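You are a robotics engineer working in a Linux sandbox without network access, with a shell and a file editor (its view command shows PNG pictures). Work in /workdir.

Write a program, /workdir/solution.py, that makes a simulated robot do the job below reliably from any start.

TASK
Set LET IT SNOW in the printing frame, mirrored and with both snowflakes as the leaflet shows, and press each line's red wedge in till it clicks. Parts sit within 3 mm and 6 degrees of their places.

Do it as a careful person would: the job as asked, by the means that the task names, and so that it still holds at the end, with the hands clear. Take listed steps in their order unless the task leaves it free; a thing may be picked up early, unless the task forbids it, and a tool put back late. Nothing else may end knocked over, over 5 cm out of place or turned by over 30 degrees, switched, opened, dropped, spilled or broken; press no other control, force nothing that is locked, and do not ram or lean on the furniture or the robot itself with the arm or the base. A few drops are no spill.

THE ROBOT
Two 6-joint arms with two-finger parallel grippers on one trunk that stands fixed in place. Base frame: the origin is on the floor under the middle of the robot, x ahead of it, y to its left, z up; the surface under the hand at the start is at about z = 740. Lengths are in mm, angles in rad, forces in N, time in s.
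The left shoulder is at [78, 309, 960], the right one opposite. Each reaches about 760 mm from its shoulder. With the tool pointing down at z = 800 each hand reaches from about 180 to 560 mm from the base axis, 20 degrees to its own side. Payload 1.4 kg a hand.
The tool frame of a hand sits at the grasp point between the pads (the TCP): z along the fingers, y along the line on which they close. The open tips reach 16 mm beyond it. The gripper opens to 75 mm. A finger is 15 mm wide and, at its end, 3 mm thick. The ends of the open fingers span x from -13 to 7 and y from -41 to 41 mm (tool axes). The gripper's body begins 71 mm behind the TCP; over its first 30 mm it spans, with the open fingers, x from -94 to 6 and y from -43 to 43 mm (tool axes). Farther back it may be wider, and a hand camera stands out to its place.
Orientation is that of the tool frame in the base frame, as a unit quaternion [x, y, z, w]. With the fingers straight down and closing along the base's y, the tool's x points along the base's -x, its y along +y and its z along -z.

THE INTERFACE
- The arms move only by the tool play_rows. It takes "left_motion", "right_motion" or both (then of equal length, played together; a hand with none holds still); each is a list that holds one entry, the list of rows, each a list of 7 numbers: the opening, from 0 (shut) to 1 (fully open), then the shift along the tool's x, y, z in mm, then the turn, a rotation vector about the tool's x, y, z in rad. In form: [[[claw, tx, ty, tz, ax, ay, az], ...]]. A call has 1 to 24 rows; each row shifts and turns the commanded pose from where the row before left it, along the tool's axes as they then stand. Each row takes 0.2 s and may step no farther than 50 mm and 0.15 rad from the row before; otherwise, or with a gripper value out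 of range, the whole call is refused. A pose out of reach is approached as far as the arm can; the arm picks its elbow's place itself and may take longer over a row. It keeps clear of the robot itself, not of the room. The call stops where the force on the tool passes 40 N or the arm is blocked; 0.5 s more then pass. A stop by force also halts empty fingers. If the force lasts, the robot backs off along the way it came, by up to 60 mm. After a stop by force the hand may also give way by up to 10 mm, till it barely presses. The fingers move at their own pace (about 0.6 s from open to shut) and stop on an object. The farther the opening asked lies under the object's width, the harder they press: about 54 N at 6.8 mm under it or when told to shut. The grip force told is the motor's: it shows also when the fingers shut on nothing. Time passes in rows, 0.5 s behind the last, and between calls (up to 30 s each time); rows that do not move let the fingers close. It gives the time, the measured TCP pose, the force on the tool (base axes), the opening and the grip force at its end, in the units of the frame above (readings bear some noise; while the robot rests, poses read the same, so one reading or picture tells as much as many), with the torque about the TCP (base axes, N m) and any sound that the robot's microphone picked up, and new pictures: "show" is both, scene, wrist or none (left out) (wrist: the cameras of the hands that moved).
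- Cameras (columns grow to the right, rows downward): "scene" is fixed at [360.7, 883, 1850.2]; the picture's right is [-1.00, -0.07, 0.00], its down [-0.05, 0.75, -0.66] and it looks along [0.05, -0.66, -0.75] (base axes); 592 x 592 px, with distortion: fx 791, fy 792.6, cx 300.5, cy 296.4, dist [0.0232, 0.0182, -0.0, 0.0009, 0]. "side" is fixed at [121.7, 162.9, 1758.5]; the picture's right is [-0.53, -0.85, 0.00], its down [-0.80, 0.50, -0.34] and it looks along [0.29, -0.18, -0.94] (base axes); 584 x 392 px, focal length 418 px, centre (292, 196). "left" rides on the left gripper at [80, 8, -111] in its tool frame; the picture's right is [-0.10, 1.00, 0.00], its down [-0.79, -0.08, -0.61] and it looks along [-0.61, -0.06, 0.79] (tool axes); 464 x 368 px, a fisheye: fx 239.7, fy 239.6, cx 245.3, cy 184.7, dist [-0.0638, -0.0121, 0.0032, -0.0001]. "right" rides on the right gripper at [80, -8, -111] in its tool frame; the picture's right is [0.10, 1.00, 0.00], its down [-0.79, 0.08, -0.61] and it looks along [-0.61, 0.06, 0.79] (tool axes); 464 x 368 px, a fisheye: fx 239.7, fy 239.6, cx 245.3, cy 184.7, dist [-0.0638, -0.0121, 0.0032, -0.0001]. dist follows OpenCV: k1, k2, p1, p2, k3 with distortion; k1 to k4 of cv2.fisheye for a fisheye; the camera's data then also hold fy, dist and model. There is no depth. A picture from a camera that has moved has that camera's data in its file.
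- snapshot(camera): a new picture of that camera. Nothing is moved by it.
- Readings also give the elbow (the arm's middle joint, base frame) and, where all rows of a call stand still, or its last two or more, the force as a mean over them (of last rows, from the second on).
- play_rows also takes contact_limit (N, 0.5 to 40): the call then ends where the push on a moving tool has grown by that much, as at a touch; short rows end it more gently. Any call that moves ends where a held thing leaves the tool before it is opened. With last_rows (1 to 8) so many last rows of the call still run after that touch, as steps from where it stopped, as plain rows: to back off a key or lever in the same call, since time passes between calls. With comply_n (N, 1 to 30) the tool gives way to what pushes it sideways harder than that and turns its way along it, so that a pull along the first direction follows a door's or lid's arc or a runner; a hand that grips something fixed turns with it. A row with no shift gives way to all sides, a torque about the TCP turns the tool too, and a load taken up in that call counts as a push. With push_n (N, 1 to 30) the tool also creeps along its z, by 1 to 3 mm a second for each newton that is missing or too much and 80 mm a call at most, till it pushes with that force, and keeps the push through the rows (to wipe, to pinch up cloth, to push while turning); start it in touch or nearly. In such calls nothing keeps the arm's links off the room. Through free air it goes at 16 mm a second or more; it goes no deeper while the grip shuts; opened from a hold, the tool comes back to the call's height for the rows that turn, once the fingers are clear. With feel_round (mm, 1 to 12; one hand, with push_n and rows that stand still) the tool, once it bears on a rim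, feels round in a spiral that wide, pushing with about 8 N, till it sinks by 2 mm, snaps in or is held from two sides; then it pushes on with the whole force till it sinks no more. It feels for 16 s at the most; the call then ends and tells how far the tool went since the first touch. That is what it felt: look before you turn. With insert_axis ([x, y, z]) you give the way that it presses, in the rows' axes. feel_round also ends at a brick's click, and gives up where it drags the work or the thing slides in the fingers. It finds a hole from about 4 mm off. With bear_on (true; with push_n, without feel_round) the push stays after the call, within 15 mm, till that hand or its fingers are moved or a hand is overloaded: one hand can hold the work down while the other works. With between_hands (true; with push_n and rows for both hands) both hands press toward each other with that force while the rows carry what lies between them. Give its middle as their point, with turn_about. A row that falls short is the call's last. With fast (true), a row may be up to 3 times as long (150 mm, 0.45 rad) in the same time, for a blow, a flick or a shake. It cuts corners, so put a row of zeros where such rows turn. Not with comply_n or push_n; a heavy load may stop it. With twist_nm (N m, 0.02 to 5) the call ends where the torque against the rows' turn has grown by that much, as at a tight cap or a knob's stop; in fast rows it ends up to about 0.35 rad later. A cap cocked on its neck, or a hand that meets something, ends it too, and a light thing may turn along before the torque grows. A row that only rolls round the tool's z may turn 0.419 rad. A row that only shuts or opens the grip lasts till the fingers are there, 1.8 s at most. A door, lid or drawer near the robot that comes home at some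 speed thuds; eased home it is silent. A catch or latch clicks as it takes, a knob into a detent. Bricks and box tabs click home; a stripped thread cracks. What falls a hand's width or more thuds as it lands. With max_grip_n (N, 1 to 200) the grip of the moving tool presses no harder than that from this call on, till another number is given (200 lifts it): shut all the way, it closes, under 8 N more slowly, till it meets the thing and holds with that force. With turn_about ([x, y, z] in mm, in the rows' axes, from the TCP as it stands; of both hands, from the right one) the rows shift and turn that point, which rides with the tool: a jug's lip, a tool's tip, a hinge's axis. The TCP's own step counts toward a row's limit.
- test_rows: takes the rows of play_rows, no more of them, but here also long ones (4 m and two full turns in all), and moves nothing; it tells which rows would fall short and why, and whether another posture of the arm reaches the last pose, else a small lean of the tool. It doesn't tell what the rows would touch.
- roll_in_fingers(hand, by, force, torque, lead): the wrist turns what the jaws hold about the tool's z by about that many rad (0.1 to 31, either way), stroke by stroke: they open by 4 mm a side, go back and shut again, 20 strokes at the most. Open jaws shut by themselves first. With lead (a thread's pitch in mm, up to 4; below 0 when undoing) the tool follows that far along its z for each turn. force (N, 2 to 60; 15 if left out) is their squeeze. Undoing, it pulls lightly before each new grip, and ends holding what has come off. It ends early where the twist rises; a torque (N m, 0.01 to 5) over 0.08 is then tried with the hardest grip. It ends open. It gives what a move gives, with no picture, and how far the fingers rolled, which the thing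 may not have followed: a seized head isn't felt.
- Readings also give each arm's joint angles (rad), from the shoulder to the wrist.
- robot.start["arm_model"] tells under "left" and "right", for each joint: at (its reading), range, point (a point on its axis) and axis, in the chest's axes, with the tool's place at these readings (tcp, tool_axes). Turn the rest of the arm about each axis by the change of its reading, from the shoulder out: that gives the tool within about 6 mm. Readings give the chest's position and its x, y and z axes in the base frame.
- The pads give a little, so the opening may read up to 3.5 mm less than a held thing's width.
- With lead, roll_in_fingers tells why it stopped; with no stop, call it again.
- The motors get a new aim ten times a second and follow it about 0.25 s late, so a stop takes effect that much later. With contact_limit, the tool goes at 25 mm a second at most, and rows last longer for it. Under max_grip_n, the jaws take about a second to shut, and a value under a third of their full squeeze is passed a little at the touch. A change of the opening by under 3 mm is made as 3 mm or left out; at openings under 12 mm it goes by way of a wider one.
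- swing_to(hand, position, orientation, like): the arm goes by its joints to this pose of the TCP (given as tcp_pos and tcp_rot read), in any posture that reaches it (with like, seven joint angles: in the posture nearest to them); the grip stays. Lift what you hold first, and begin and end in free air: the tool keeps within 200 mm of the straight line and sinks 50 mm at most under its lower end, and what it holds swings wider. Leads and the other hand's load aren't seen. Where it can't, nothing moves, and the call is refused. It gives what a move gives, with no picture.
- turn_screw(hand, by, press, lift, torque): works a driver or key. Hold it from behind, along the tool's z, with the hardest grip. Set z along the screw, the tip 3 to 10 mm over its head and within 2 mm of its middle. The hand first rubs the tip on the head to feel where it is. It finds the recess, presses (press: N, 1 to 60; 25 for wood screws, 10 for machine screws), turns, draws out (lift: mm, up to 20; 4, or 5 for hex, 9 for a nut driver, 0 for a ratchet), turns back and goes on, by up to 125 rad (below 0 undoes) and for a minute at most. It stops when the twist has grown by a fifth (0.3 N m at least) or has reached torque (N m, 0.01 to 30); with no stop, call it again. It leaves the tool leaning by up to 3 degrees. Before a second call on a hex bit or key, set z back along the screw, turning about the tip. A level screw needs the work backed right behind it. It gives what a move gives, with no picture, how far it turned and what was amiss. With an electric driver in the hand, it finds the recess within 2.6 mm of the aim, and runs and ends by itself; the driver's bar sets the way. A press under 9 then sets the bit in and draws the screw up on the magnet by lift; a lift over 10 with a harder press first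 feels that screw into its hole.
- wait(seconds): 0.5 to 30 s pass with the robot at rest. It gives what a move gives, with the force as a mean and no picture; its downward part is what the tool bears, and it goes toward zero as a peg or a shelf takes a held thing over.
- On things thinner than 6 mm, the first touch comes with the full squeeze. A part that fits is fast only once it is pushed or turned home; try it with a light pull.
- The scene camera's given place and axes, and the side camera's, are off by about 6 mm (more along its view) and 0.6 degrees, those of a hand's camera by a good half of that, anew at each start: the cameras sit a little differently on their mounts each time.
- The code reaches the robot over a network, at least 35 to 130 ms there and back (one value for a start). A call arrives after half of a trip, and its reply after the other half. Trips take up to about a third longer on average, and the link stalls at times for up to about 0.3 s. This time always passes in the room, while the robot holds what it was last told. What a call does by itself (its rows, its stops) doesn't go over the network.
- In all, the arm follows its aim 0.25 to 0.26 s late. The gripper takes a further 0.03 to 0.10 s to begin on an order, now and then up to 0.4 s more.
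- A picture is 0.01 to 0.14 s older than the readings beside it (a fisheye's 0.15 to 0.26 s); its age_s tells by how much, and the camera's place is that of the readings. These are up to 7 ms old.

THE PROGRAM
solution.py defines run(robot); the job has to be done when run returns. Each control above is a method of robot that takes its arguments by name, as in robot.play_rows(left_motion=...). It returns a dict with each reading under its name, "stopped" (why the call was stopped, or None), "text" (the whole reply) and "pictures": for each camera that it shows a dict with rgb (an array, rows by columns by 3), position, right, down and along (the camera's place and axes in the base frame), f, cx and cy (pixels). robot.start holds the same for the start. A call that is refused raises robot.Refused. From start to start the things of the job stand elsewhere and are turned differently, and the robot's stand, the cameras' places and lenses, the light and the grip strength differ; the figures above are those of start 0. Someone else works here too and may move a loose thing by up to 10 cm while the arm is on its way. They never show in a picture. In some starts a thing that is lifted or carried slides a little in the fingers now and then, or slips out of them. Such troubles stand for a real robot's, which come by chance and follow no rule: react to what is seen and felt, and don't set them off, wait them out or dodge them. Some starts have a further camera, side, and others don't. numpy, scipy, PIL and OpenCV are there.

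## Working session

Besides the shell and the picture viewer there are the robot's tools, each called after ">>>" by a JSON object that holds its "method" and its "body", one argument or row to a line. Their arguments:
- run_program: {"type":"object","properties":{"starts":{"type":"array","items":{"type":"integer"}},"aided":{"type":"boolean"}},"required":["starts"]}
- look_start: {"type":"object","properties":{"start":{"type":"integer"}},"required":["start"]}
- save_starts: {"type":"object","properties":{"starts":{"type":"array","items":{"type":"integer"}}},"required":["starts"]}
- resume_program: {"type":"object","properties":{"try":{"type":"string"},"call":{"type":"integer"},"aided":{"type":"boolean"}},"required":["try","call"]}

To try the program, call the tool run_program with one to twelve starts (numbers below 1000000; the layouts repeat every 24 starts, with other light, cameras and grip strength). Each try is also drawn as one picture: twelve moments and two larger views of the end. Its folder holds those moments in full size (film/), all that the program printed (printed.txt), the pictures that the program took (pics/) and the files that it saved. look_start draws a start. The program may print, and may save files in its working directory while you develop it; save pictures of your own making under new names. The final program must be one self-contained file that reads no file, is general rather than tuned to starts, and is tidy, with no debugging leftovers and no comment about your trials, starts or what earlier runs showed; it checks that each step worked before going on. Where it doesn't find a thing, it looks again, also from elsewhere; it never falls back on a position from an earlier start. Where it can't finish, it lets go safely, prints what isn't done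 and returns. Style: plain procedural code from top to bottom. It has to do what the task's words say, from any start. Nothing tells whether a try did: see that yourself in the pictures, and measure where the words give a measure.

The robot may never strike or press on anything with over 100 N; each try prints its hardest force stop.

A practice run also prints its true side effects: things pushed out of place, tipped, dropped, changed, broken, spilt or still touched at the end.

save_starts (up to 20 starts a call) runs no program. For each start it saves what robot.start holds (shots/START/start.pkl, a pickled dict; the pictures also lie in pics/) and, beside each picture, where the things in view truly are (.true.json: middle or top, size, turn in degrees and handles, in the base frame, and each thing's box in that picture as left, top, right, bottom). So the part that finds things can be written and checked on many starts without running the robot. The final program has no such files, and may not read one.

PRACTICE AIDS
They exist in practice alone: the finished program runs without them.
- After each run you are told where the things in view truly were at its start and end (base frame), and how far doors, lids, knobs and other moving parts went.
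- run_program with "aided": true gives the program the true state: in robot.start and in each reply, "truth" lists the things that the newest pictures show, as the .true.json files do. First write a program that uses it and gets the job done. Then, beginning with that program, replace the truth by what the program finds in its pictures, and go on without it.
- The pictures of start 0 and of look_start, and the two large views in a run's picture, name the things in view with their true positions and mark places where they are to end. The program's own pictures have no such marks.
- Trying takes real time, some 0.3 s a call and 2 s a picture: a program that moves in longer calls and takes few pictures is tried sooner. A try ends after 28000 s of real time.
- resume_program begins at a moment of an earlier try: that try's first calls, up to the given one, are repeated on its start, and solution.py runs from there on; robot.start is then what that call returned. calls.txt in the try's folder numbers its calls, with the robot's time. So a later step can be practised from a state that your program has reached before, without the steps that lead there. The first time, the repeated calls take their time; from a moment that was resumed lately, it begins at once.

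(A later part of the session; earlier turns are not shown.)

View /workdir/v/all0.png

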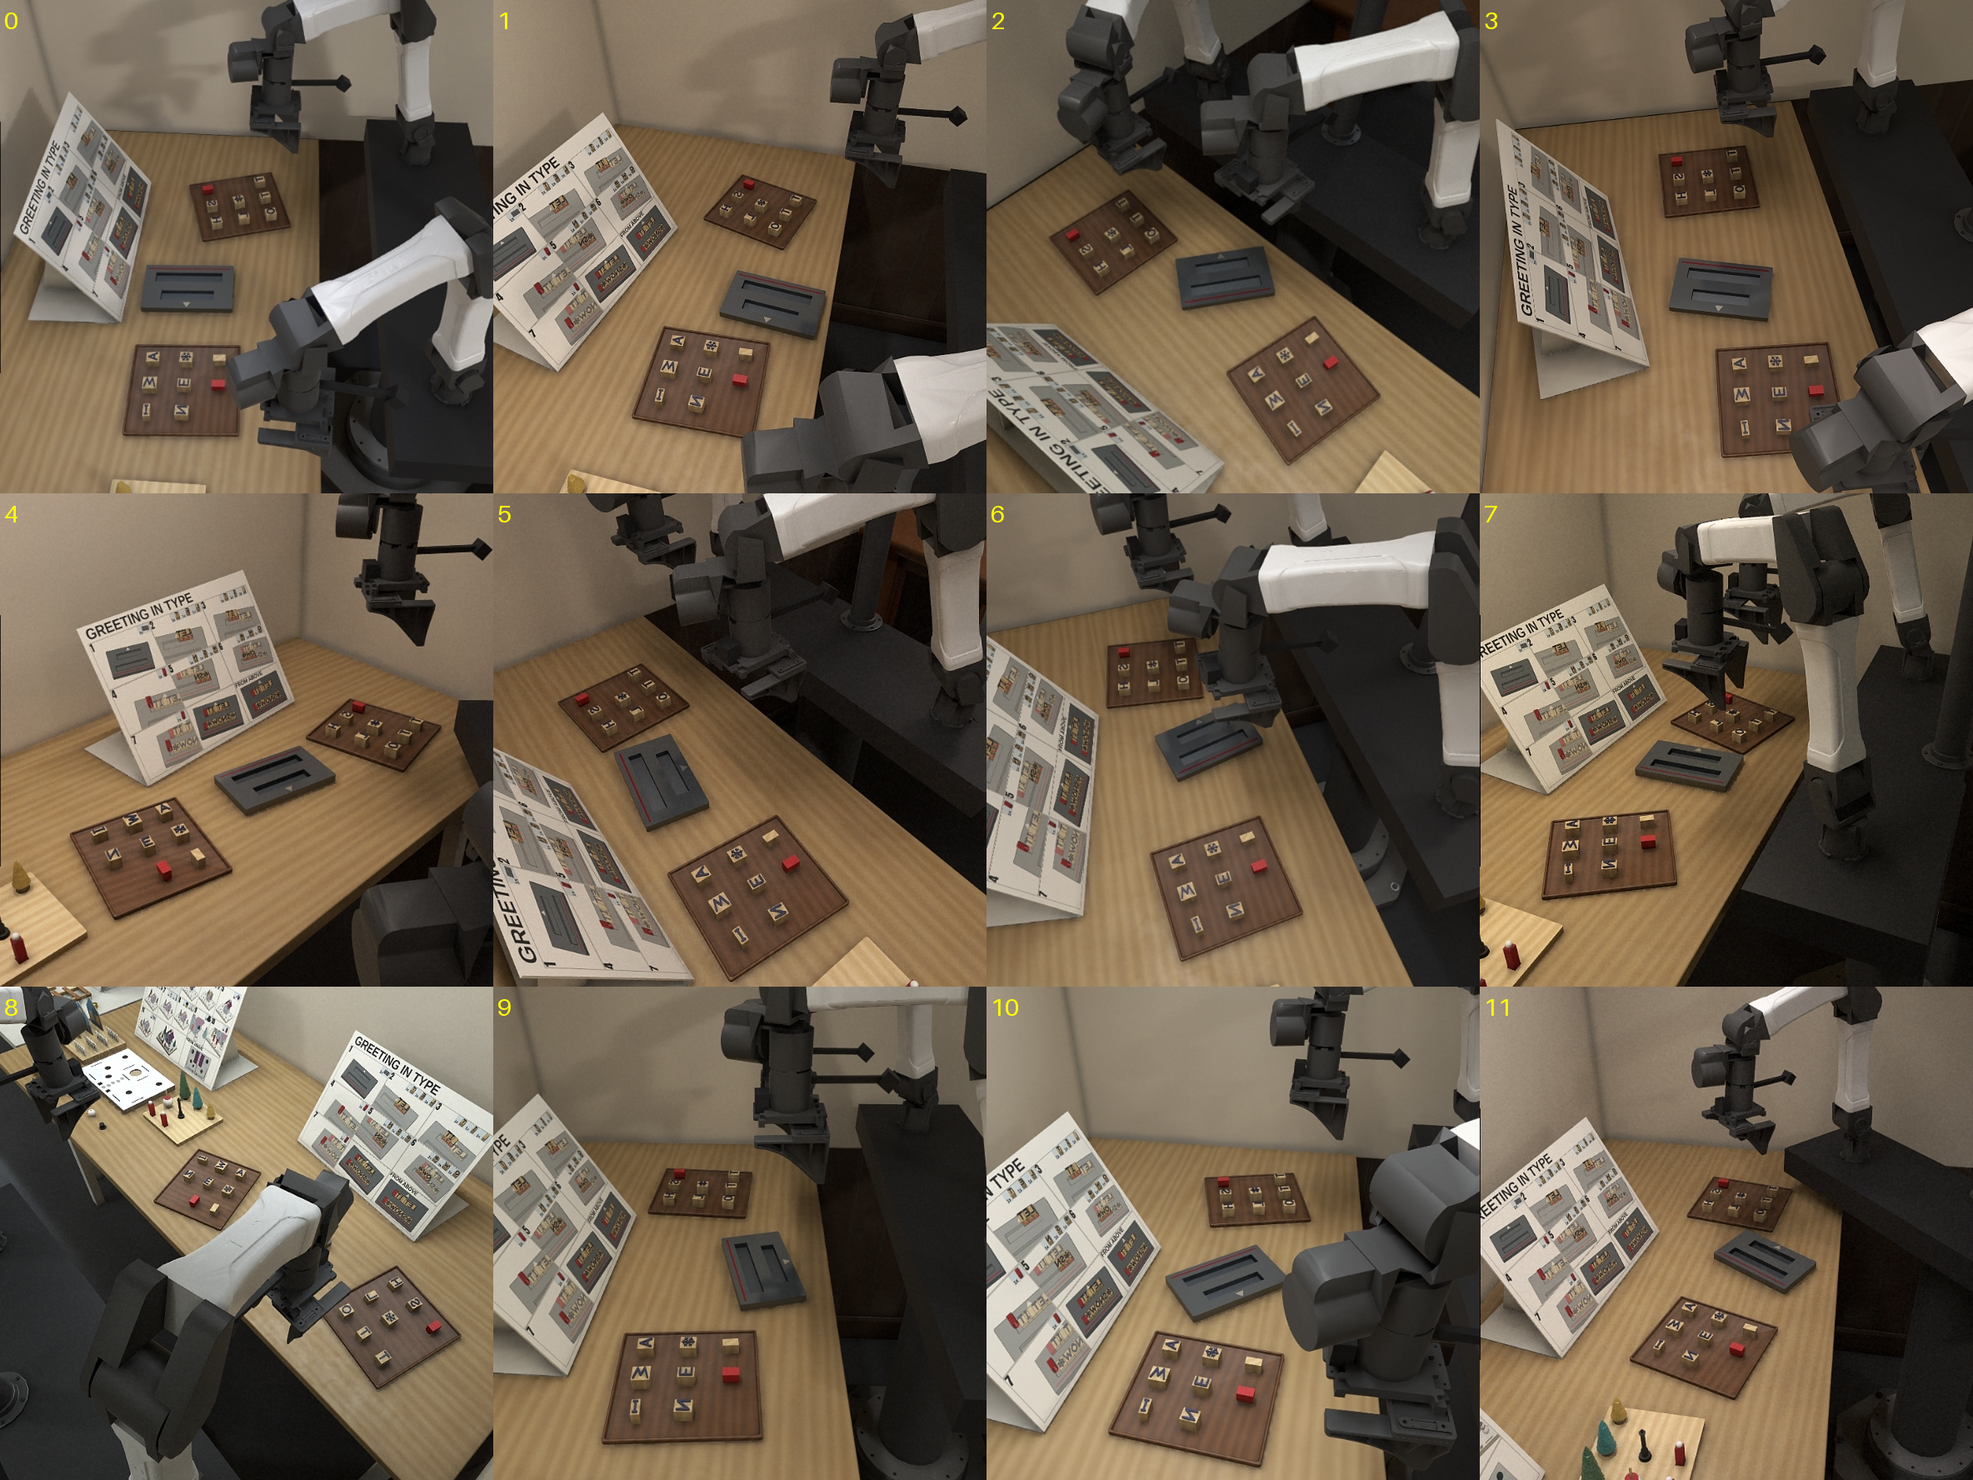

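View /workdir/v/all1.png

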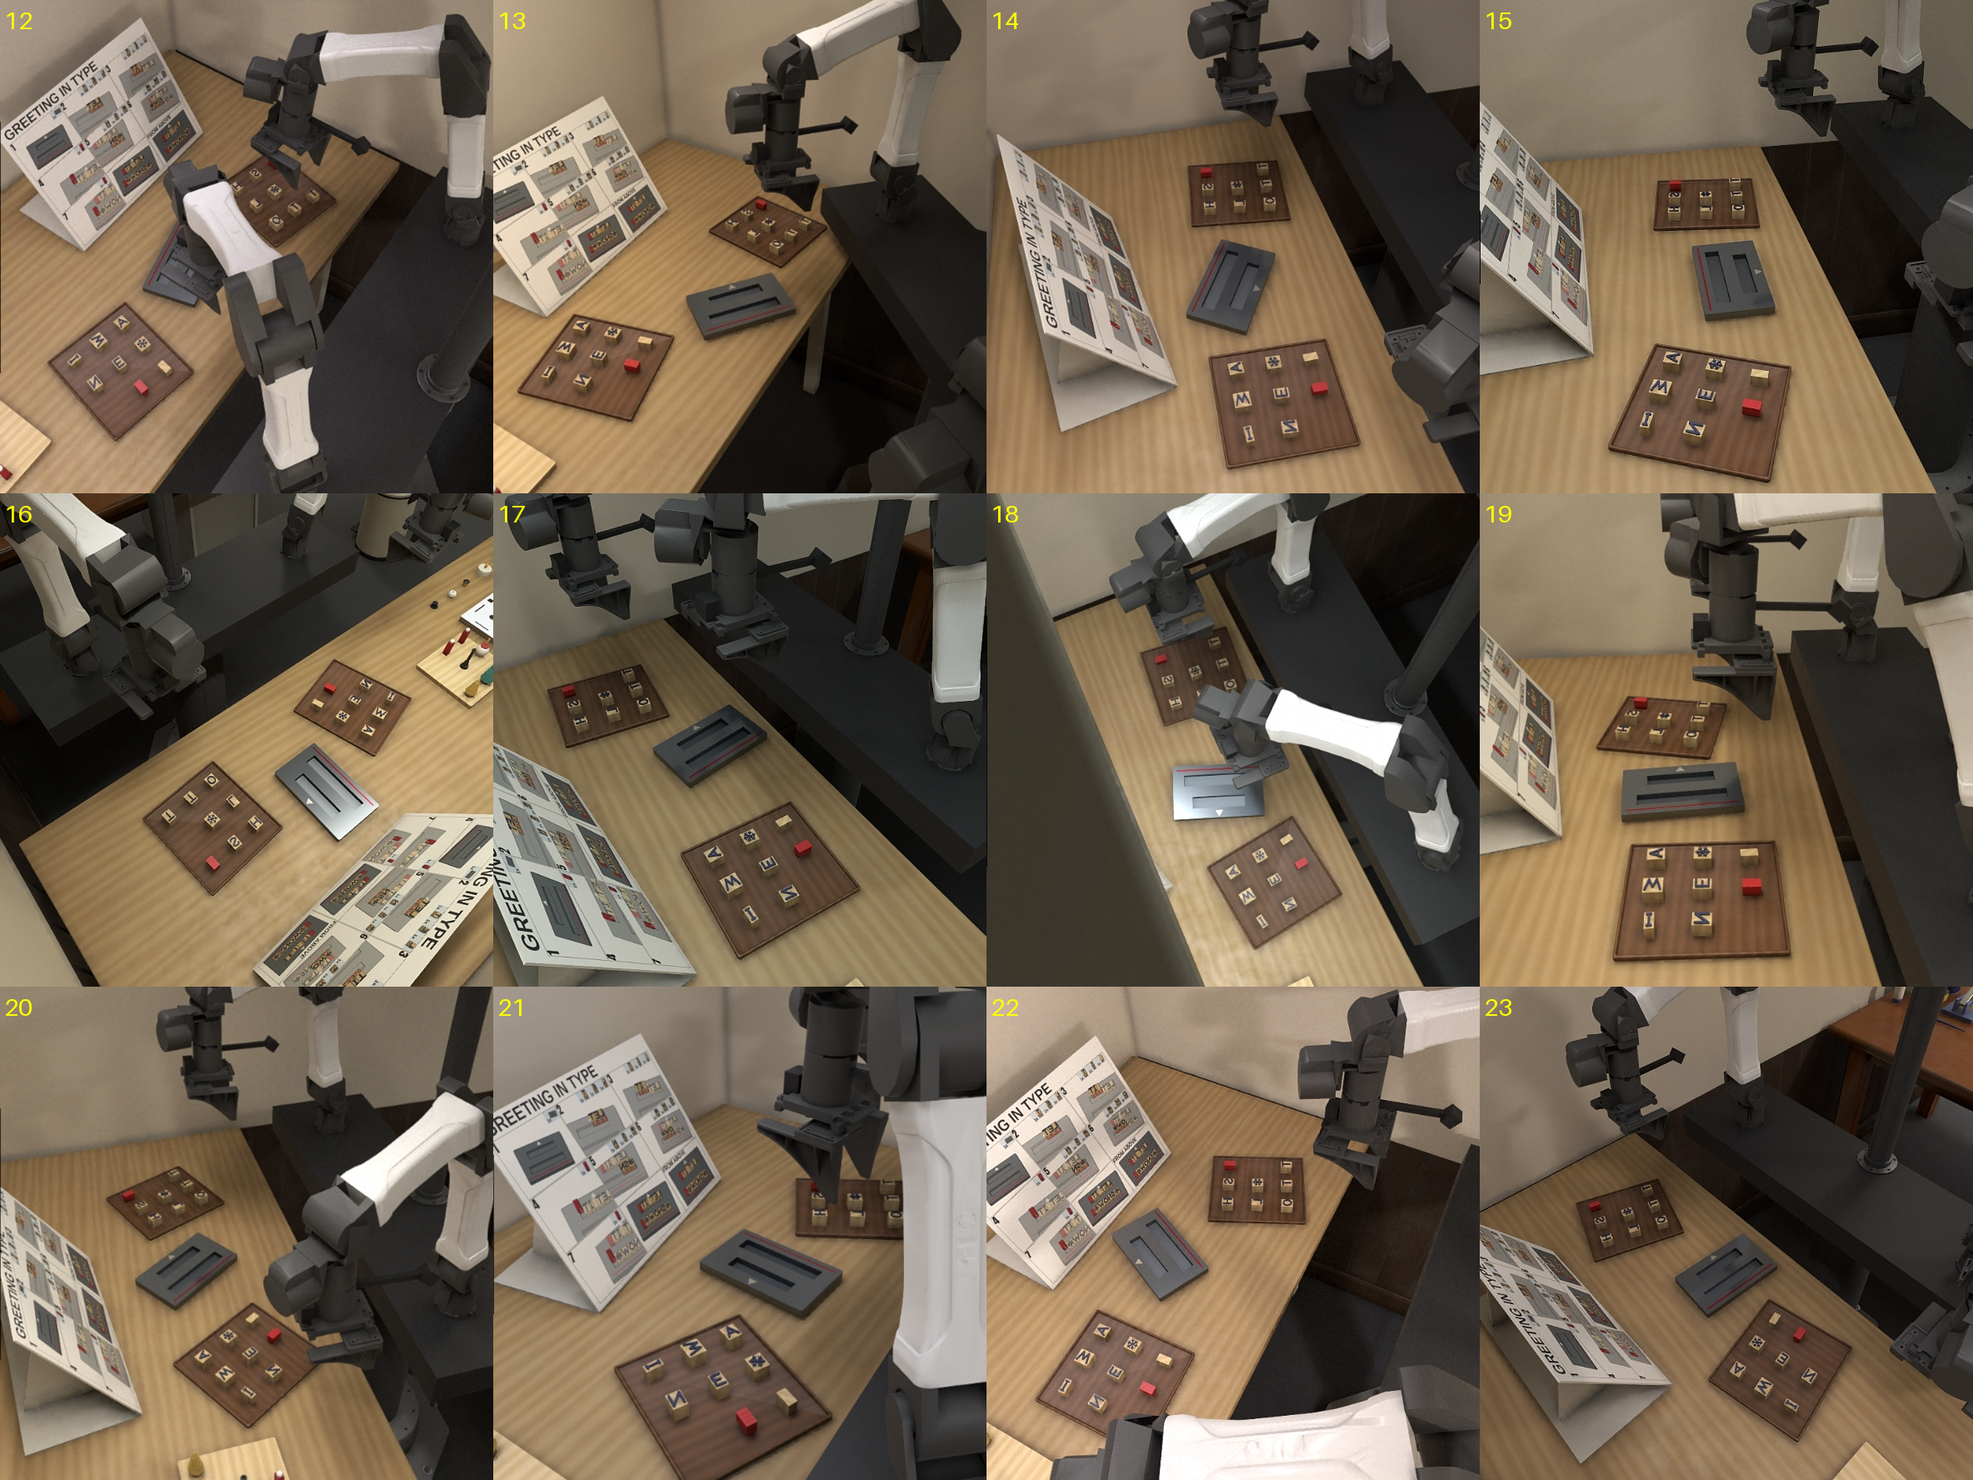

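```bash
cd /workdir; cat > kin.py <<'E'
import numpy as np, pickle
from scipy.spatial.transform import Rotation as Rot
def load(s): return pickle.load(open(f'/workdir/shots/{s}/start.pkl','rb'))
def fk(m,q,chest=np.array([0,0,960.])):
    R=np.eye(3);t=np.zeros(3);ax=[];pt=[]
    for i in range(7):
        a=np.array(m['axis'][i]);p=np.array(m['point'][i])
        ax.append(R@a);pt.append(R@p+t+chest)
        if i==2: continue
        Ri=Rot.from_rotvec(a/np.linalg.norm(a)*(q[i]-m['at'][i])).as_matrix()
        t=t+R@(p-Ri@p);R=R@Ri
    return R@np.array(m['tcp'])+t+chest,R@np.array(m['tool_axes']).T,np.array(ax),np.array(pt)
if __name__=='__main__':
    np.set_printoptions(precision=3,suppress=True,linewidth=150)
    for s in [0,5]:
      d=load(s)
      for h in ['left','right']:
        m=d['arm_model'][h]
        p,R,ax,pt=fk(m,m['at'])
        print(p,d[h+'_tcp_pos']);print(np.abs(R-Rot.from_quat(d[h+'_tcp_rot']).as_matrix()).max())
        p,R,ax,pt=fk(m,[0,0,0,np.pi/2,np.pi/2,np.pi/2,0])
        print(h,p);print(R);print(np.c_[ax,pt])
E
python3 kin.py
```

```text
[278.8 433.2 954.4] [278.8, 433.1, 954.4]
0.0007944266156396261
left [ 281.067  299.938 1043.746]
[[-1.  0.  0.]
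 [ 0.  1.  0.]
 [-0. -0. -1.]]
[[   0.       0.      -1.      60.     300.     919.1  ]
 [   0.       1.       0.      79.99   299.999  960.   ]
 [   0.       0.       0.      79.99   299.999  960.   ]
 [   0.       1.      -0.      79.981  300.021 1223.991]
 [   0.       1.       0.     324.991  299.941 1283.98 ]
 [   1.      -0.       0.     364.509  300.023 1209.978]
 [  -0.      -0.       1.     325.065  300.004 1174.748]]
[ 340.4 -204.1  981.1] [340.4, -204.3, 981.0]
0.0009128750601206104
right [ 280.981 -299.979 1043.704]
[[-1. -0.  0.]
 [-0.  1. -0.]
 [-0.  0. -1.]]
[[   0.       0.       1.      60.    -300.     919.1  ]
 [  -0.       1.       0.      80.028 -300.016  960.   ]
 [   0.       0.       0.      80.028 -300.016  960.   ]
 [  -0.       1.       0.      80.035 -299.936 1223.965]
 [  -0.       1.       0.     325.003 -299.996 1284.064]
 [  -1.      -0.      -0.     364.451 -299.922 1210.048]
 [   0.      -0.      -1.     324.95  -299.947 1174.756]]
[310.1 119.4 959.7] [310.2, 119.3, 959.6]
0.0011072819741721161
left [ 280.965  300.039 1043.722]
[[-1. -0. -0.]
 [-0.  1.  0.]
 [ 0. -0. -1.]]
[[   0.       0.      -1.      60.     300.     919.1  ]
 [  -0.       1.       0.      80.014  299.987  960.   ]
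 [   0.       0.       0.      80.014  299.987  960.   ]
 [  -0.       1.      -0.      80.035  299.957 1224.015]
 [  -0.       1.      -0.     324.983  299.946 1284.028]
 [   1.      -0.      -0.     364.454  300.027 1210.014]
 [   0.      -0.       1.     324.96   300.    1174.707]]
[ 284.8 -176.7 1016.6] [284.8, -176.6, 1016.6]
0.001060611332927364
right [ 281.03  -300.053 1043.738]
[[-1.  0. -0.]
 [ 0.  1. -0.]
 [ 0. -0. -1.]]
[[   0.       0.       1.      60.    -300.     919.1  ]
 [   0.       1.       0.      80.003 -299.998  960.   ]
 [   0.       0.       0.      80.003 -299.998  960.   ]
 [   0.       1.      -0.      80.    -299.982 1223.992]
 [   0.       1.      -0.     325.027 -299.964 1283.959]
 [  -1.       0.       0.     364.474 -300.035 1210.036]
 [  -0.      -0.      -1.     325.021 -299.98  1174.748]]
```

```bash
cd /workdir; python3 -c "
from PIL import Image
im=Image.open('shots/21/pics/000_scene.png').crop((0,40,300,400)); im.resize((1200,1440),Image.LANCZOS).save('v/a.png')
"
```

```text
(no output)
```

View /workdir/v/a.png

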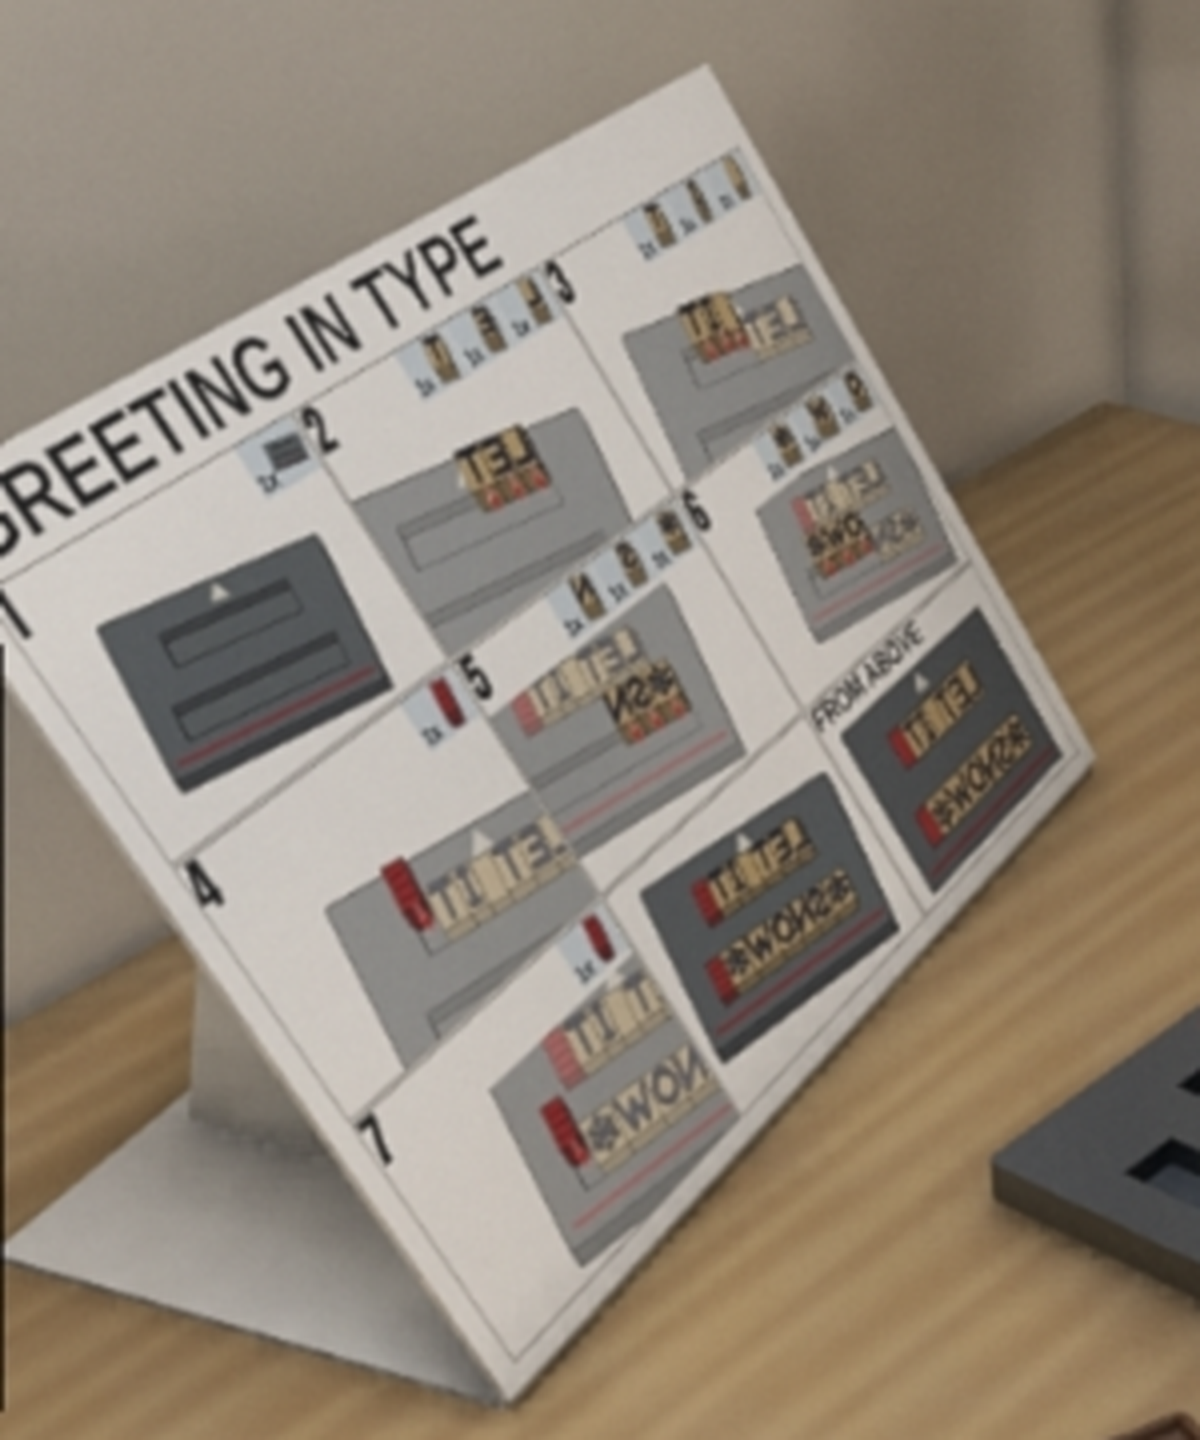

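```bash
cd /workdir; cat > solution.py <<'E'
import numpy as np, pickle
from scipy.spatial.transform import Rotation as Rot
def run(robot):
    np.set_printoptions(precision=2,suppress=True,linewidth=150)
    log=[]
    s=robot.start
    cmd={h:(np.array(s[h+'_tcp_pos']),Rot.from_quat(s[h+'_tcp_rot']).as_matrix()) for h in('left','right')}
    print([ (t['name'],t['centre']) for t in s['truth']] if isinstance(s['truth'],list) else s['truth'])
    def down(yaw,tilt=0):
        return Rot.from_euler('z',yaw,degrees=True).as_matrix()@np.diag([-1.,1,-1])@Rot.from_euler('y',-tilt,degrees=True).as_matrix()
    def go(h,p,R,claw=1,show=None,step=40,tag='',**kw):
        p=np.array(p,float);p0,R0=cmd[h]
        rv=Rot.from_matrix(R0.T@R).as_rotvec()
        n=int(max(1,np.ceil(np.linalg.norm(p-p0)/step),np.ceil(np.linalg.norm(rv)/.14)))
        rows=[];Rc=R0
        for i in range(n):
            rows.append([claw,*(Rc.T@(p-p0)/n),*(rv/n)]);Rc=Rc@Rot.from_rotvec(rv/n).as_matrix()
        rows=[[float(x) for x in r] for r in rows]
        if show: kw['show']=show
        r=robot.play_rows(**{h+'_motion':[rows]},**kw)
        cmd[h]=(p,R)
        log.append((tag,h,p,R,r))
        print(tag,h,p,'err',np.array(r[h+'_tcp_pos'])-p,np.degrees(Rot.from_matrix(Rot.from_quat(r[h+'_tcp_rot']).as_matrix()@R.T).as_rotvec()),r[h+'_force'],r['stopped'],r['clock'])
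        return r
    r=go('right',[436,-10,900],down(30),show='both',tag='f');print(r['text']);print(r.keys());print(r['truth'])
    go('right',[436,-10,830],down(73),show='wrist',tag='f')
    go('right',[436,-10,790],down(73),show='wrist',tag='f')
    go('right',[446,-10,790],down(-17),show='wrist',tag='f')
    for ax in range(3):
        for d in [1,2,3,4,5,6,5,4,3,2,1,0]:
            p=np.array([446.,-10,790]);p[ax]+=d
            go('right',p,down(-17),tag='step%d'%ax)
    go('right',[446,-10,790],down(-17),show='wrist',tag='f')
    go('right',[446,-10,880],down(-17),tag='up')
    go('right',[430,-300,880],down(0),show='wrist',tag='tray')
    go('right',[430,-300,810],down(0),show='wrist',tag='tray')
    go('right',[490,-330,795],down(0),show='wrist',tag='tray')
    go('right',[490,-330,795],down(90),show='wrist',tag='tray')
    go('right',[370,-270,795],down(0),show='wrist',tag='tray')
    go('right',[430,-300,900],down(0),tag='tray')
    go('left',[400,210,880],down(0),show='wrist',tag='tray')
    go('left',[400,210,810],down(0),show='wrist',tag='tray')
    go('left',[320,200,795],down(0),show='wrist',tag='tray')
    go('left',[320,200,795],down(-90),show='wrist',tag='tray')
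    go('left',[440,240,795],down(-90),show='wrist',tag='tray')
    go('left',[400,210,900],down(0),tag='tray')
    go('right',[540,-150,880],down(0,60),show='both',tag='leaflet')
    pickle.dump(log,open('log.pkl','wb'))
E
```

```text
(no output)
```

>>> {"method": "run_program", "body": {
  "starts": [3],
  "aided": true
}}

```text
start 3: the program ran to its end; ended at 63 s after 55 calls; force stops 0; side effects: none; picture: runs/003_start3/film.png
truly, at the start (base frame, mm): printing frame middle [436.0, -10.0, 748.0], turned -17.0 degrees; letter l block middle [423.0, -246.0, 756.0], turned -94.0 degrees; letter e block middle [374.0, 217.0, 756.0], turned 83.0 degrees; letter t block middle [357.0, -357.0, 756.0], turned -91.0 degrees; blank space block middle [304.0, 168.0, 754.0], turned -93.0 degrees; letter i block middle [443.0, 267.0, 756.0], turned -3.0 degrees; letter t block middle [358.0, -301.0, 756.0], turned -89.0 degrees; snowflake block middle [368.0, 161.0, 756.0], turned -97.0 degrees; letter s block middle [486.0, -304.0, 756.0], turned 86.0 degrees; letter n block middle [379.0, 273.0, 756.0], turned -98.0 degrees; letter o block middle [359.0, -245.0, 756.0], turned -92.0 degrees; letter w block middle [437.0, 211.0, 756.0], turned -5.0 degrees; snowflake block middle [422.0, -302.0, 756.0], turned -88.0 degrees; locking wedge middle [485.0, -360.0, 754.0], turned -91.0 degrees; locking wedge middle [310.0, 223.0, 754.0], turned -96.0 degrees; gate post middle [385.0, 485.0, 772.0], turned -90.0 degrees
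truly, at the end (base frame, mm): printing frame middle [436.0, -10.0, 748.0], turned -17.0 degrees; letter l block middle [423.0, -246.0, 756.0], turned -94.0 degrees; letter e block middle [374.0, 217.0, 756.0], turned 83.0 degrees; letter t block middle [357.0, -357.0, 756.0], turned -91.0 degrees; blank space block middle [304.0, 168.0, 754.0], turned -93.0 degrees; letter i block middle [443.0, 267.0, 756.0], turned -3.0 degrees; letter t block middle [358.0, -301.0, 756.0], turned -89.0 degrees; snowflake block middle [368.0, 161.0, 756.0], turned -97.0 degrees; letter s block middle [486.0, -304.0, 756.0], turned 86.0 degrees; letter n block middle [379.0, 273.0, 756.0], turned -98.0 degrees; letter o block middle [359.0, -245.0, 756.0], turned -92.0 degrees; letter w block middle [437.0, 211.0, 756.0], turned -5.0 degrees; snowflake block middle [422.0, -302.0, 756.0], turned -88.0 degrees; locking wedge middle [486.0, -359.0, 754.0], turned -90.0 degrees; locking wedge middle [310.0, 223.0, 754.0], turned -96.0 degrees; letter h block middle [487.0, -248.0, 756.0], turned -91.0 degrees
] None 27.9
step2 right [446. -10. 793.] err [-18.  -23.9 -10.7] [-0.41  1.91 -2.23] [3.9, 2.5, -0.7] None 28.8
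step2 right [446. -10. 794.] err [-18.  -24.  -11.4] [-0.41  1.91 -2.23] [4.9, 2.7, -0.8] None 29.6
step2 right [446. -10. 795.] err [-18.4 -23.9 -12.2] [-0.51  2.05 -2.23] [3.4, 1.8, -2.0] None 30.3
step2 right [446. -10. 796.] err [-18.2 -24.2 -13.1] [-0.51  2.05 -2.23] [3.0, 1.3, -1.7] None 31.1
step2 right [446. -10. 795.] err [-18.  -24.1 -12. ] [-0.51  2.05 -2.23] [1.8, 1.3, -1.7] None 31.9
step2 right [446. -10. 794.] err [-17.9 -24.1 -11. ] [-0.41  1.91 -2.23] [2.0, 1.3, -0.6] None 32.7
step2 right [446. -10. 793.] err [-17.7 -24.1 -10. ] [-0.41  1.91 -2.23] [2.3, 1.7, -1.3] None 33.5
step2 right [446. -10. 792.] err [-17.5 -23.6  -9. ] [-0.41  1.91 -2.23] [4.4, 2.5, -1.5] None 34.2
step2 right [446. -10. 791.] err [-17.3 -23.8  -8. ] [-0.3   1.9  -2.23] [4.6, 1.9, -0.8] None 35.0
step2 right [446. -10. 790.] err [-17.2 -23.8  -7. ] [-0.31  1.78 -2.23] [4.2, 2.8, -1.1] None 35.8
f right [446. -10. 790.] err [-17.2 -23.8  -7. ] [-0.31  1.78 -2.23] [3.7, 2.5, -1.3] None 36.6
up right [446. -10. 880.] err [ -7.7 -18.4 -11.4] [ 1.   -0.27 -2.34] [-0.6, -0.8, -1.1] None 37.8
tray right [ 430. -300.  880.] err [-25.1 -19.9  -3.7] [ 0.23  2.18 -3.9 ] [4.2, -0.9, -0.5] None 40.2
tray right [ 430. -300.  810.] err [-28.2 -20.6  13.8] [ 0.34  0.57 -3.21] [0.0, -0.4, 0.2] None 41.2
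tray right [ 490. -330.  795.] err [-15.3 -22.6   8.3] [-0.11 -3.44 -3.32] [-4.1, 0.2, 0.2] None 42.2
tray right [ 490. -330.  795.] err [-33.7 -24.9  -8.5] [ 0.08  2.51 -5.35] [3.7, -0.4, -0.8] None 45.1
tray right [ 370. -270.  795.] err [-27.6 -20.4  -2.9] [ 0.23  2.52 -0.46] [2.0, 0.0, -0.4] None 48.1
tray right [ 430. -300.  900.] err [-16.6 -19.6  -2. ] [ 0.11 -2.75 -3.21] [-1.4, 0.2, -1.5] None 49.5
tray left [400. 210. 880.] err [-8.4  5.5  0.2] [ 0.69  0.8  -0.8 ] [-3.3, 1.0, -0.3] None 51.5
tray left [400. 210. 810.] err [-4.9  4.1  6.1] [ 0.69  1.15 -0.34] [0.5, 0.2, 0.5] None 52.5
tray left [320. 200. 795.] err [-6.1  6.4 -4.8] [ 1.26  2.75 -0.8 ] [1.8, -0.7, -1.4] None 53.7
tray left [320. 200. 795.] err [-1.9  4.1 -4.1] [1.05 1.38 2.68] [2.6, -1.9, -1.8] None 56.7
tray left [440. 240. 795.] err [ 4.1 -2.   5.4] [-0.24 -2.51  1.3 ] [-3.2, 0.8, 0.7] None 58.1
tray left [400. 210. 900.] err [ -2.1   2.  -14.1] [ 0.57  1.03 -2.64] [-0.2, -0.5, -1.8] None 61.1
leaflet right [ 540. -150.  880.] err [-22.5 -23.2   5.3] [-0.05  2.   -0.82] [0.0, 0.2, 1.9] None 63.2
```

```bash
cd /workdir/runs/003_start3; ls . pics film; head -c 9000 printed.txt; head -5 calls.txt | cut -c1-300
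```

```text
.:
calls.txt
film
film.png
log.pkl
pics
printed.txt
solution.py

film:
00_0s.png
01_2s.png
02_8s.png
03_19s.png
04_24s.png
05_30s.png
06_35s.png
07_40s.png
08_48s.png
09_61s.png
10_63s.png
11_63s.png

pics:
000_left.json
000_left.png
000_right.json
000_right.png
000_scene.json
000_scene.png
000_side.json
000_side.png
001_right.json
001_right.png
001_scene.json
001_scene.png
002_right.json
002_right.png
003_right.json
003_right.png
004_right.json
004_right.png
047_right.json
047_right.png
049_right.json
049_right.png
051_right.json
051_right.png
052_right.json
052_right.png
053_right.json
053_right.png
054_right.json
054_right.png
057_left.json
057_left.png
058_left.json
058_left.png
059_left.json
059_left.png
061_left.json
061_left.png
062_left.json
062_left.png
065_right.json
065_right.png
065_scene.json
065_scene.png
[('printing frame', [436.0, -10.0, 748.0]), ('letter l block', [423.0, -246.0, 756.0]), ('letter e block', [374.0, 217.0, 756.0]), ('letter t block', [357.0, -357.0, 756.0]), ('blank space block', [304.0, 168.0, 754.0]), ('letter i block', [443.0, 267.0, 756.0]), ('letter t block', [358.0, -301.0, 756.0]), ('snowflake block', [368.0, 161.0, 756.0]), ('letter s block', [486.0, -304.0, 756.0]), ('letter n block', [379.0, 273.0, 756.0]), ('letter o block', [359.0, -245.0, 756.0]), ('letter w block', [437.0, 211.0, 756.0]), ('snowflake block', [422.0, -302.0, 756.0]), ('locking wedge', [485.0, -360.0, 754.0]), ('locking wedge', [310.0, 223.0, 754.0]), ('gate post', [385.0, 485.0, 772.0])]
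f right [436. -10. 900.] err [ 2.9 -5.8 10.9] [ 4.62 -4.82 -3.23] [-5.7, -3.5, -2.1] None 2.0
clock: 2.0
left_tcp_pos: [297.4, 399.2, 957.6]
left_tcp_rot: [-0.006, 1.0, 0.004, -0.015]
left_force: [-0.3, 0.4, -1.1]
left_moment: [-0.01, -0.03, 0.0]
left_width: 75.1
left_gripper_force: 0.0
left_joint angles: [-0.332, 0.127, 0.0, 1.785, 1.255, 1.588, -0.318]
left_elbow: [111.0, 316.8, 1222.0]
right_tcp_pos: [438.9, -15.8, 910.9]
right_tcp_rot: [-0.231, 0.971, 0.028, 0.051]
right_force: [-5.7, -3.5, -2.1]
right_moment: [0.18, -0.2, -0.04]
right_width: 75.1
right_gripper_force: 0.1
right_joint angles: [0.623, 0.998, 0.0, 0.607, 1.419, 1.557, 0.159]
right_elbow: [256.0, -158.9, 1103.1]
right hand out of reach, approached as far as the arm can: row 7 (row 7: joint 4 at its end (1 is at the shoulder); short by 24.0 mm and 0.052 rad)
right joints allow a turn about the tool's z of: [1.92, -2.269]
chest position: [-0.2, -0.0, 960.1]
chest axes: [[1.0, 0.0, 0.0], [0.0, 1.0, 0.0], [0.0, 0.0, 1.0]]
dict_keys(['stopped', 'text', 'clock', 'left_tcp_pos', 'left_tcp_rot', 'left_force', 'left_moment', 'left_width', 'left_gripper_force', 'left_joint angles', 'left_elbow', 'right_tcp_pos', 'right_tcp_rot', 'right_force', 'right_moment', 'right_width', 'right_gripper_force', 'right_joint angles', 'right_elbow', 'right hand out of reach, approached as far as the arm can', "right joints allow a turn about the tool's z of", 'chest position', 'chest axes', 'truth', 'pictures'])
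[{'name': 'printing frame', 'centre': [436.0, -10.0, 748.0], 'size': [190.0, 115.0, 17.0], 'yaw': -17.0, 'tilt': 0, 'foot_top_z': [740.0, 757.0]}, {'name': 'letter l block', 'centre': [423.0, -246.0, 756.0], 'size': [16.0, 24.0, 23.0], 'yaw': -94.0, 'tilt': 0, 'foot_top_z': [744.0, 767.0]}, {'name': 'letter e block', 'centre': [374.0, 217.0, 756.0], 'size': [17.0, 24.0, 23.0], 'yaw': 83.0, 'tilt': 0, 'foot_top_z': [744.0, 767.0]}, {'name': 'letter t block', 'centre': [357.0, -357.0, 756.0], 'size': [18.0, 24.0, 23.0], 'yaw': -91.0, 'tilt': 0, 'foot_top_z': [744.0, 767.0]}, {'name': 'blank space block', 'centre': [304.0, 168.0, 754.0], 'size': [13.0, 24.0, 20.0], 'yaw': -93.0, 'tilt': 0, 'foot_top_z': [744.0, 763.0]}, {'name': 'letter i block', 'centre': [443.0, 267.0, 756.0], 'size': [12.0, 24.0, 23.0], 'yaw': -3.0, 'tilt': 0, 'foot_top_z': [744.0, 767.0]}, {'name': 'letter t block', 'centre': [358.0, -301.0, 756.0], 'size': [18.0, 24.0, 23.0], 'yaw': -89.0, 'tilt': 0, 'foot_top_z': [744.0, 767.0]}, {'name': 'snowflake block', 'centre': [368.0, 161.0, 756.0], 'size': [22.0, 24.0, 23.0], 'yaw': -97.0, 'tilt': 0, 'foot_top_z': [744.0, 767.0]}, {'name': 'letter s block', 'centre': [486.0, -304.0, 756.0], 'size': [18.0, 24.0, 23.0], 'yaw': 86.0, 'tilt': 0, 'foot_top_z': [744.0, 767.0]}, {'name': 'letter n block', 'centre': [379.0, 273.0, 756.0], 'size': [19.0, 24.0, 23.0], 'yaw': -98.0, 'tilt': 0, 'foot_top_z': [744.0, 767.0]}, {'name': 'letter o block', 'centre': [359.0, -245.0, 756.0], 'size': [20.0, 24.0, 23.0], 'yaw': -92.0, 'tilt': 0, 'foot_top_z': [744.0, 767.0]}, {'name': 'letter w block', 'centre': [437.0, 211.0, 756.0], 'size': [26.0, 24.0, 23.0], 'yaw': -5.0, 'tilt': 0, 'foot_top_z': [744.0, 767.0]}, {'name': 'snowflake block', 'centre': [422.0, -302.0, 756.0], 'size':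 [22.0, 24.0, 23.0], 'yaw': -88.0, 'tilt': 0, 'foot_top_z': [744.0, 767.0]}, {'name': 'locking wedge', 'centre': [485.0, -360.0, 754.0], 'size': [14.0, 24.0, 20.0], 'yaw': -91.0, 'tilt': 0, 'foot_top_z': [744.0, 764.0]}, {'name': 'locking wedge', 'centre': [310.0, 223.0, 754.0], 'size': [14.0, 24.0, 20.0], 'yaw': -96.0, 'tilt': 0, 'foot_top_z': [744.0, 764.0]}, {'name': 'gate post', 'centre': [385.0, 485.0, 772.0], 'size': [12.0, 12.0, 53.0], 'yaw': -90.0, 'tilt': 0, 'foot_top_z': [745.0, 798.0]}]
f right [436. -10. 830.] err [-20.  -28.9 -12.4] [-1.68  3.04 -5.11] [4.5, 4.7, -1.6] None 3.8
f right [436. -10. 790.] err [-17.2 -27.3   4.6] [-0.49  1.63 -3.78] [1.8, 1.2, 1.0] None 4.6
f right [446. -10. 790.] err [-21.4 -25.3 -10.5] [-0.86  2.79 -0.02] [4.0, 3.5, -1.2] None 7.6
step0 right [447. -10. 790.] err [-19.7 -22.9 -10. ] [-0.58  2.29 -1.42] [4.1, 2.3, -0.9] None 8.4
step0 right [448. -10. 790.] err [-20.8 -23.2 -10. ] [-0.58  2.29 -1.42] [2.6, 1.4, -1.1] None 9.1
step0 right [449. -10. 790.] err [-21.7 -23.4  -9.9] [-0.58  2.29 -1.42] [1.4, 1.7, -1.5] None 9.9
step0 right [450. -10. 790.] err [-22.7 -23.5  -9.9] [-0.58  2.29 -1.42] [0.6, 0.7, -1.4] None 10.7
step0 right [451. -10. 790.] err [-22.4 -24.3  -9.1] [-0.49  2.16 -1.64] [-2.6, -1.4, -0.5] None 11.5
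step0 right [452. -10. 790.] err [-21.8 -23.9  -8.2] [-0.3   1.9  -1.64] [-1.8, -1.4, -0.9] None 12.3
step0 right [451. -10. 790.] err [-20.6 -23.8  -8.1] [-0.3   1.9  -1.64] [-1.7, -0.3, -1.3] None 13.1
step0 right [450. -10. 790.] err [-19.4 -23.6  -7.9] [-0.31  1.78 -1.64] [-0.4, -0.2, 0.1] None 13.9
step0 right [449. -10. 790.] err [-18.1 -23.6  -7.6] [-0.31  1.78 -1.64] [1.5, 0.7, -0.8] None 14.6
step0 right [448. -10. 790.] err [-17.  -23.4  -7.5] [-0.2   1.77 -1.64] [2.8, 1.7, -0.6] None 15.4
step0 right [447. -10. 790.] err [-15.9 -22.6  -7.4] [-0.22  1.65 -1.64] [4.6, 2.5, -1.1] None 16.2
step0 right [446. -10. 790.] err [-18.1 -24.4  -9.7] [-0.6   2.17 -1.64] [4.3, 3.3, -1.3] None 17.0
step1 right [446.  -9. 790.] err [-18.3 -25.2  -9.7] [-0.59  2.29 -1.77] [5.0, 2.4, -0.6] None 17.8
step1 right [446.  -8. 790.] err [-18.6 -25.5  -9.6] [-0.6   2.18 -1.77] [3.2, 1.3, -1.8] None 18.5
step1 right [446.  -7. 790.] err [-19.2 -26.   -9.7] [-0.47  2.27 -1.89] [2.5, 1.4, -0.9] None 19.3
step1 right [446.  -6. 790.] err [-19.3 -27.1  -9.7] [-0.47  2.27 -1.89] [1.6, 0.1, -0.2] None 20.1
step1 right [446.  -5. 790.] err [-19.4 -27.5  -9.5] [-0.6   2.18 -2.  ] [1.3, 0.5, -1.3] None 20.9
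step1 right [446.  -4. 790.] err [-19.2 -28.4  -9.2] [-0.6   2.18 -2.11] [-0.7, -0.1, -0.6] None 21.7
step1 right [446.  -5. 790.] err [-18.8 -27.3  -9. ] [-0.49  2.16 -2.11] [0.2, 0.0, -0.7] None 22.4
step1 right [446.  -6. 790.] err [-18.6 -26.2  -9. ] [-0.51  2.05 -2.11] [2.1, 0.9, -1.2] None 23.2
step1 right [446.  -7. 790.] err [-18.3 -25.5  -8.9] [-0.51  2.05 -2.23] [1.5, 1.2, -0.2] None 24.0
step1 right [446.  -8. 790.] err [-17.6 -24.7  -8.8] [-0.39  2.03 -2.11] [2.8, 1.8, -0.8] None 24.8
step1 right [446.  -9. 790.] err [-18.2 -24.5  -9.8] [-0.49  2.16 -2.23] [4.5, 2.4, -0.1] None 25.6
step1 right [446. -10. 790.] err [-17.8 -23.9  -9.8] [-0.51  2.05 -2.23] [3.8, 2.9, -1.4] None 26.4
step2 right [446. -10. 791.] err [-18.1 -23.6 -10.6] [-0.51  2.05 -2.23] [4.4, 2.2, -1.3] None 27.1
step2 right [446. -10. 792.] err [-18.2 -23.7 -11.5] [-0.51  2.05 -2.23] [3.7, 2.0, -0.5] None 27.9
step2 right [446. -10. 793.] err [-18.  -23.9 -10.7] [-0.41  1.91 -2.23] [3.9, 2.5, -0.7] None 28.8
step2 right [446. -10. 794.] err [-18.  -24.  -11.4] [-0.41  1.91 -2.23] [4.9, 2.7, -0.8] None 29.6
step2 right [446. -10. 795.] err [-18.4 -23.9 -12.2] [-0.51  2.05 -2.23] [3.4, 1.8, -2.0] None 30.3
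step2 right [446. -10. 796.] err [-18.2 -24.2 -13.1] [-0.51  2.05 -2.23] [3.0, 1.3, -1.7] None 31.1
step2 right [446. -10. 795.] err [-18.  -24.1 -12. ] [-0.51  2.05 -2.23] [1.8, 1.3, -1.7] None 31.9
step2 right [446. -10. 794.] err [-17.9 -24.1 -11. ] [-0.41  1.91 -2.23] [2.0, 1.3, -0.6] None 32.7
step2 right [446. -10. 793.] err [-17.7 -24.1 -10. ] [-0.41  1.91 -2.23] [2.3, 1.7, -1.3] None 33.5
step2 right [446. -10. 792.] err [-17.5 -23.6  -9. ] [-0.41  1.91 -2.23] [4.4, 2.5, -1.5] None 34.2
step2 right [446. -10. 791.] err [-17.3 -23.8  -8. ] [-0.3   1.9  -2.23] [4.6, 1.9, -0.8] None 35.0
step2 right [446. -10. 790.] err [-17.2 -23.8  -7. ] [-0.31  1.78 -2.23] [4.2, 2.8, -1.1] None 35.8
f right [446. -10. 790.] err [-17.2 -23.8  -7. ] [-0.31  1.78 -2.23] [3.7, 2.5, -1.3] None 36.6
up right [446. -10. 880.] err [ -7.7 -18.4 -11.4] [ 1.   -0.27 -2.34] [-0.6, -0.8, -1.1] None 37.8
tray right [ 430. -300.  880.] err [-25.1 -19.9  -3.7] [ 0.23  2.18 -3.9 ] [4.2, -0.9, -0.5] None 40.2
tray right [ 430. -300.  810.] err [-28.2 -20.6  13.8] [ 0.34  0.57 -3.21] [0.0, -0.4, 0.2] None 41.2
tray right [ 490. -330.  795.] err [-15.3 -22.6   8.3] [-0.11 -3.44 -3.32] [-4.1, 0.2, 0.2] None 42.2
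tray right [ 490. -330.  795.] err [-33.7 -24.9  -8.5] [ 0.08  2.51 -5.35] [3.7, -0.4, -0.8] None 45.1
tray right [ 370. -270.  71 2.0 s play_rows
2 3.8 s play_rows
3 4.6 s play_rows
4 7.6 s play_rows
5 8.4 s play_rows
```

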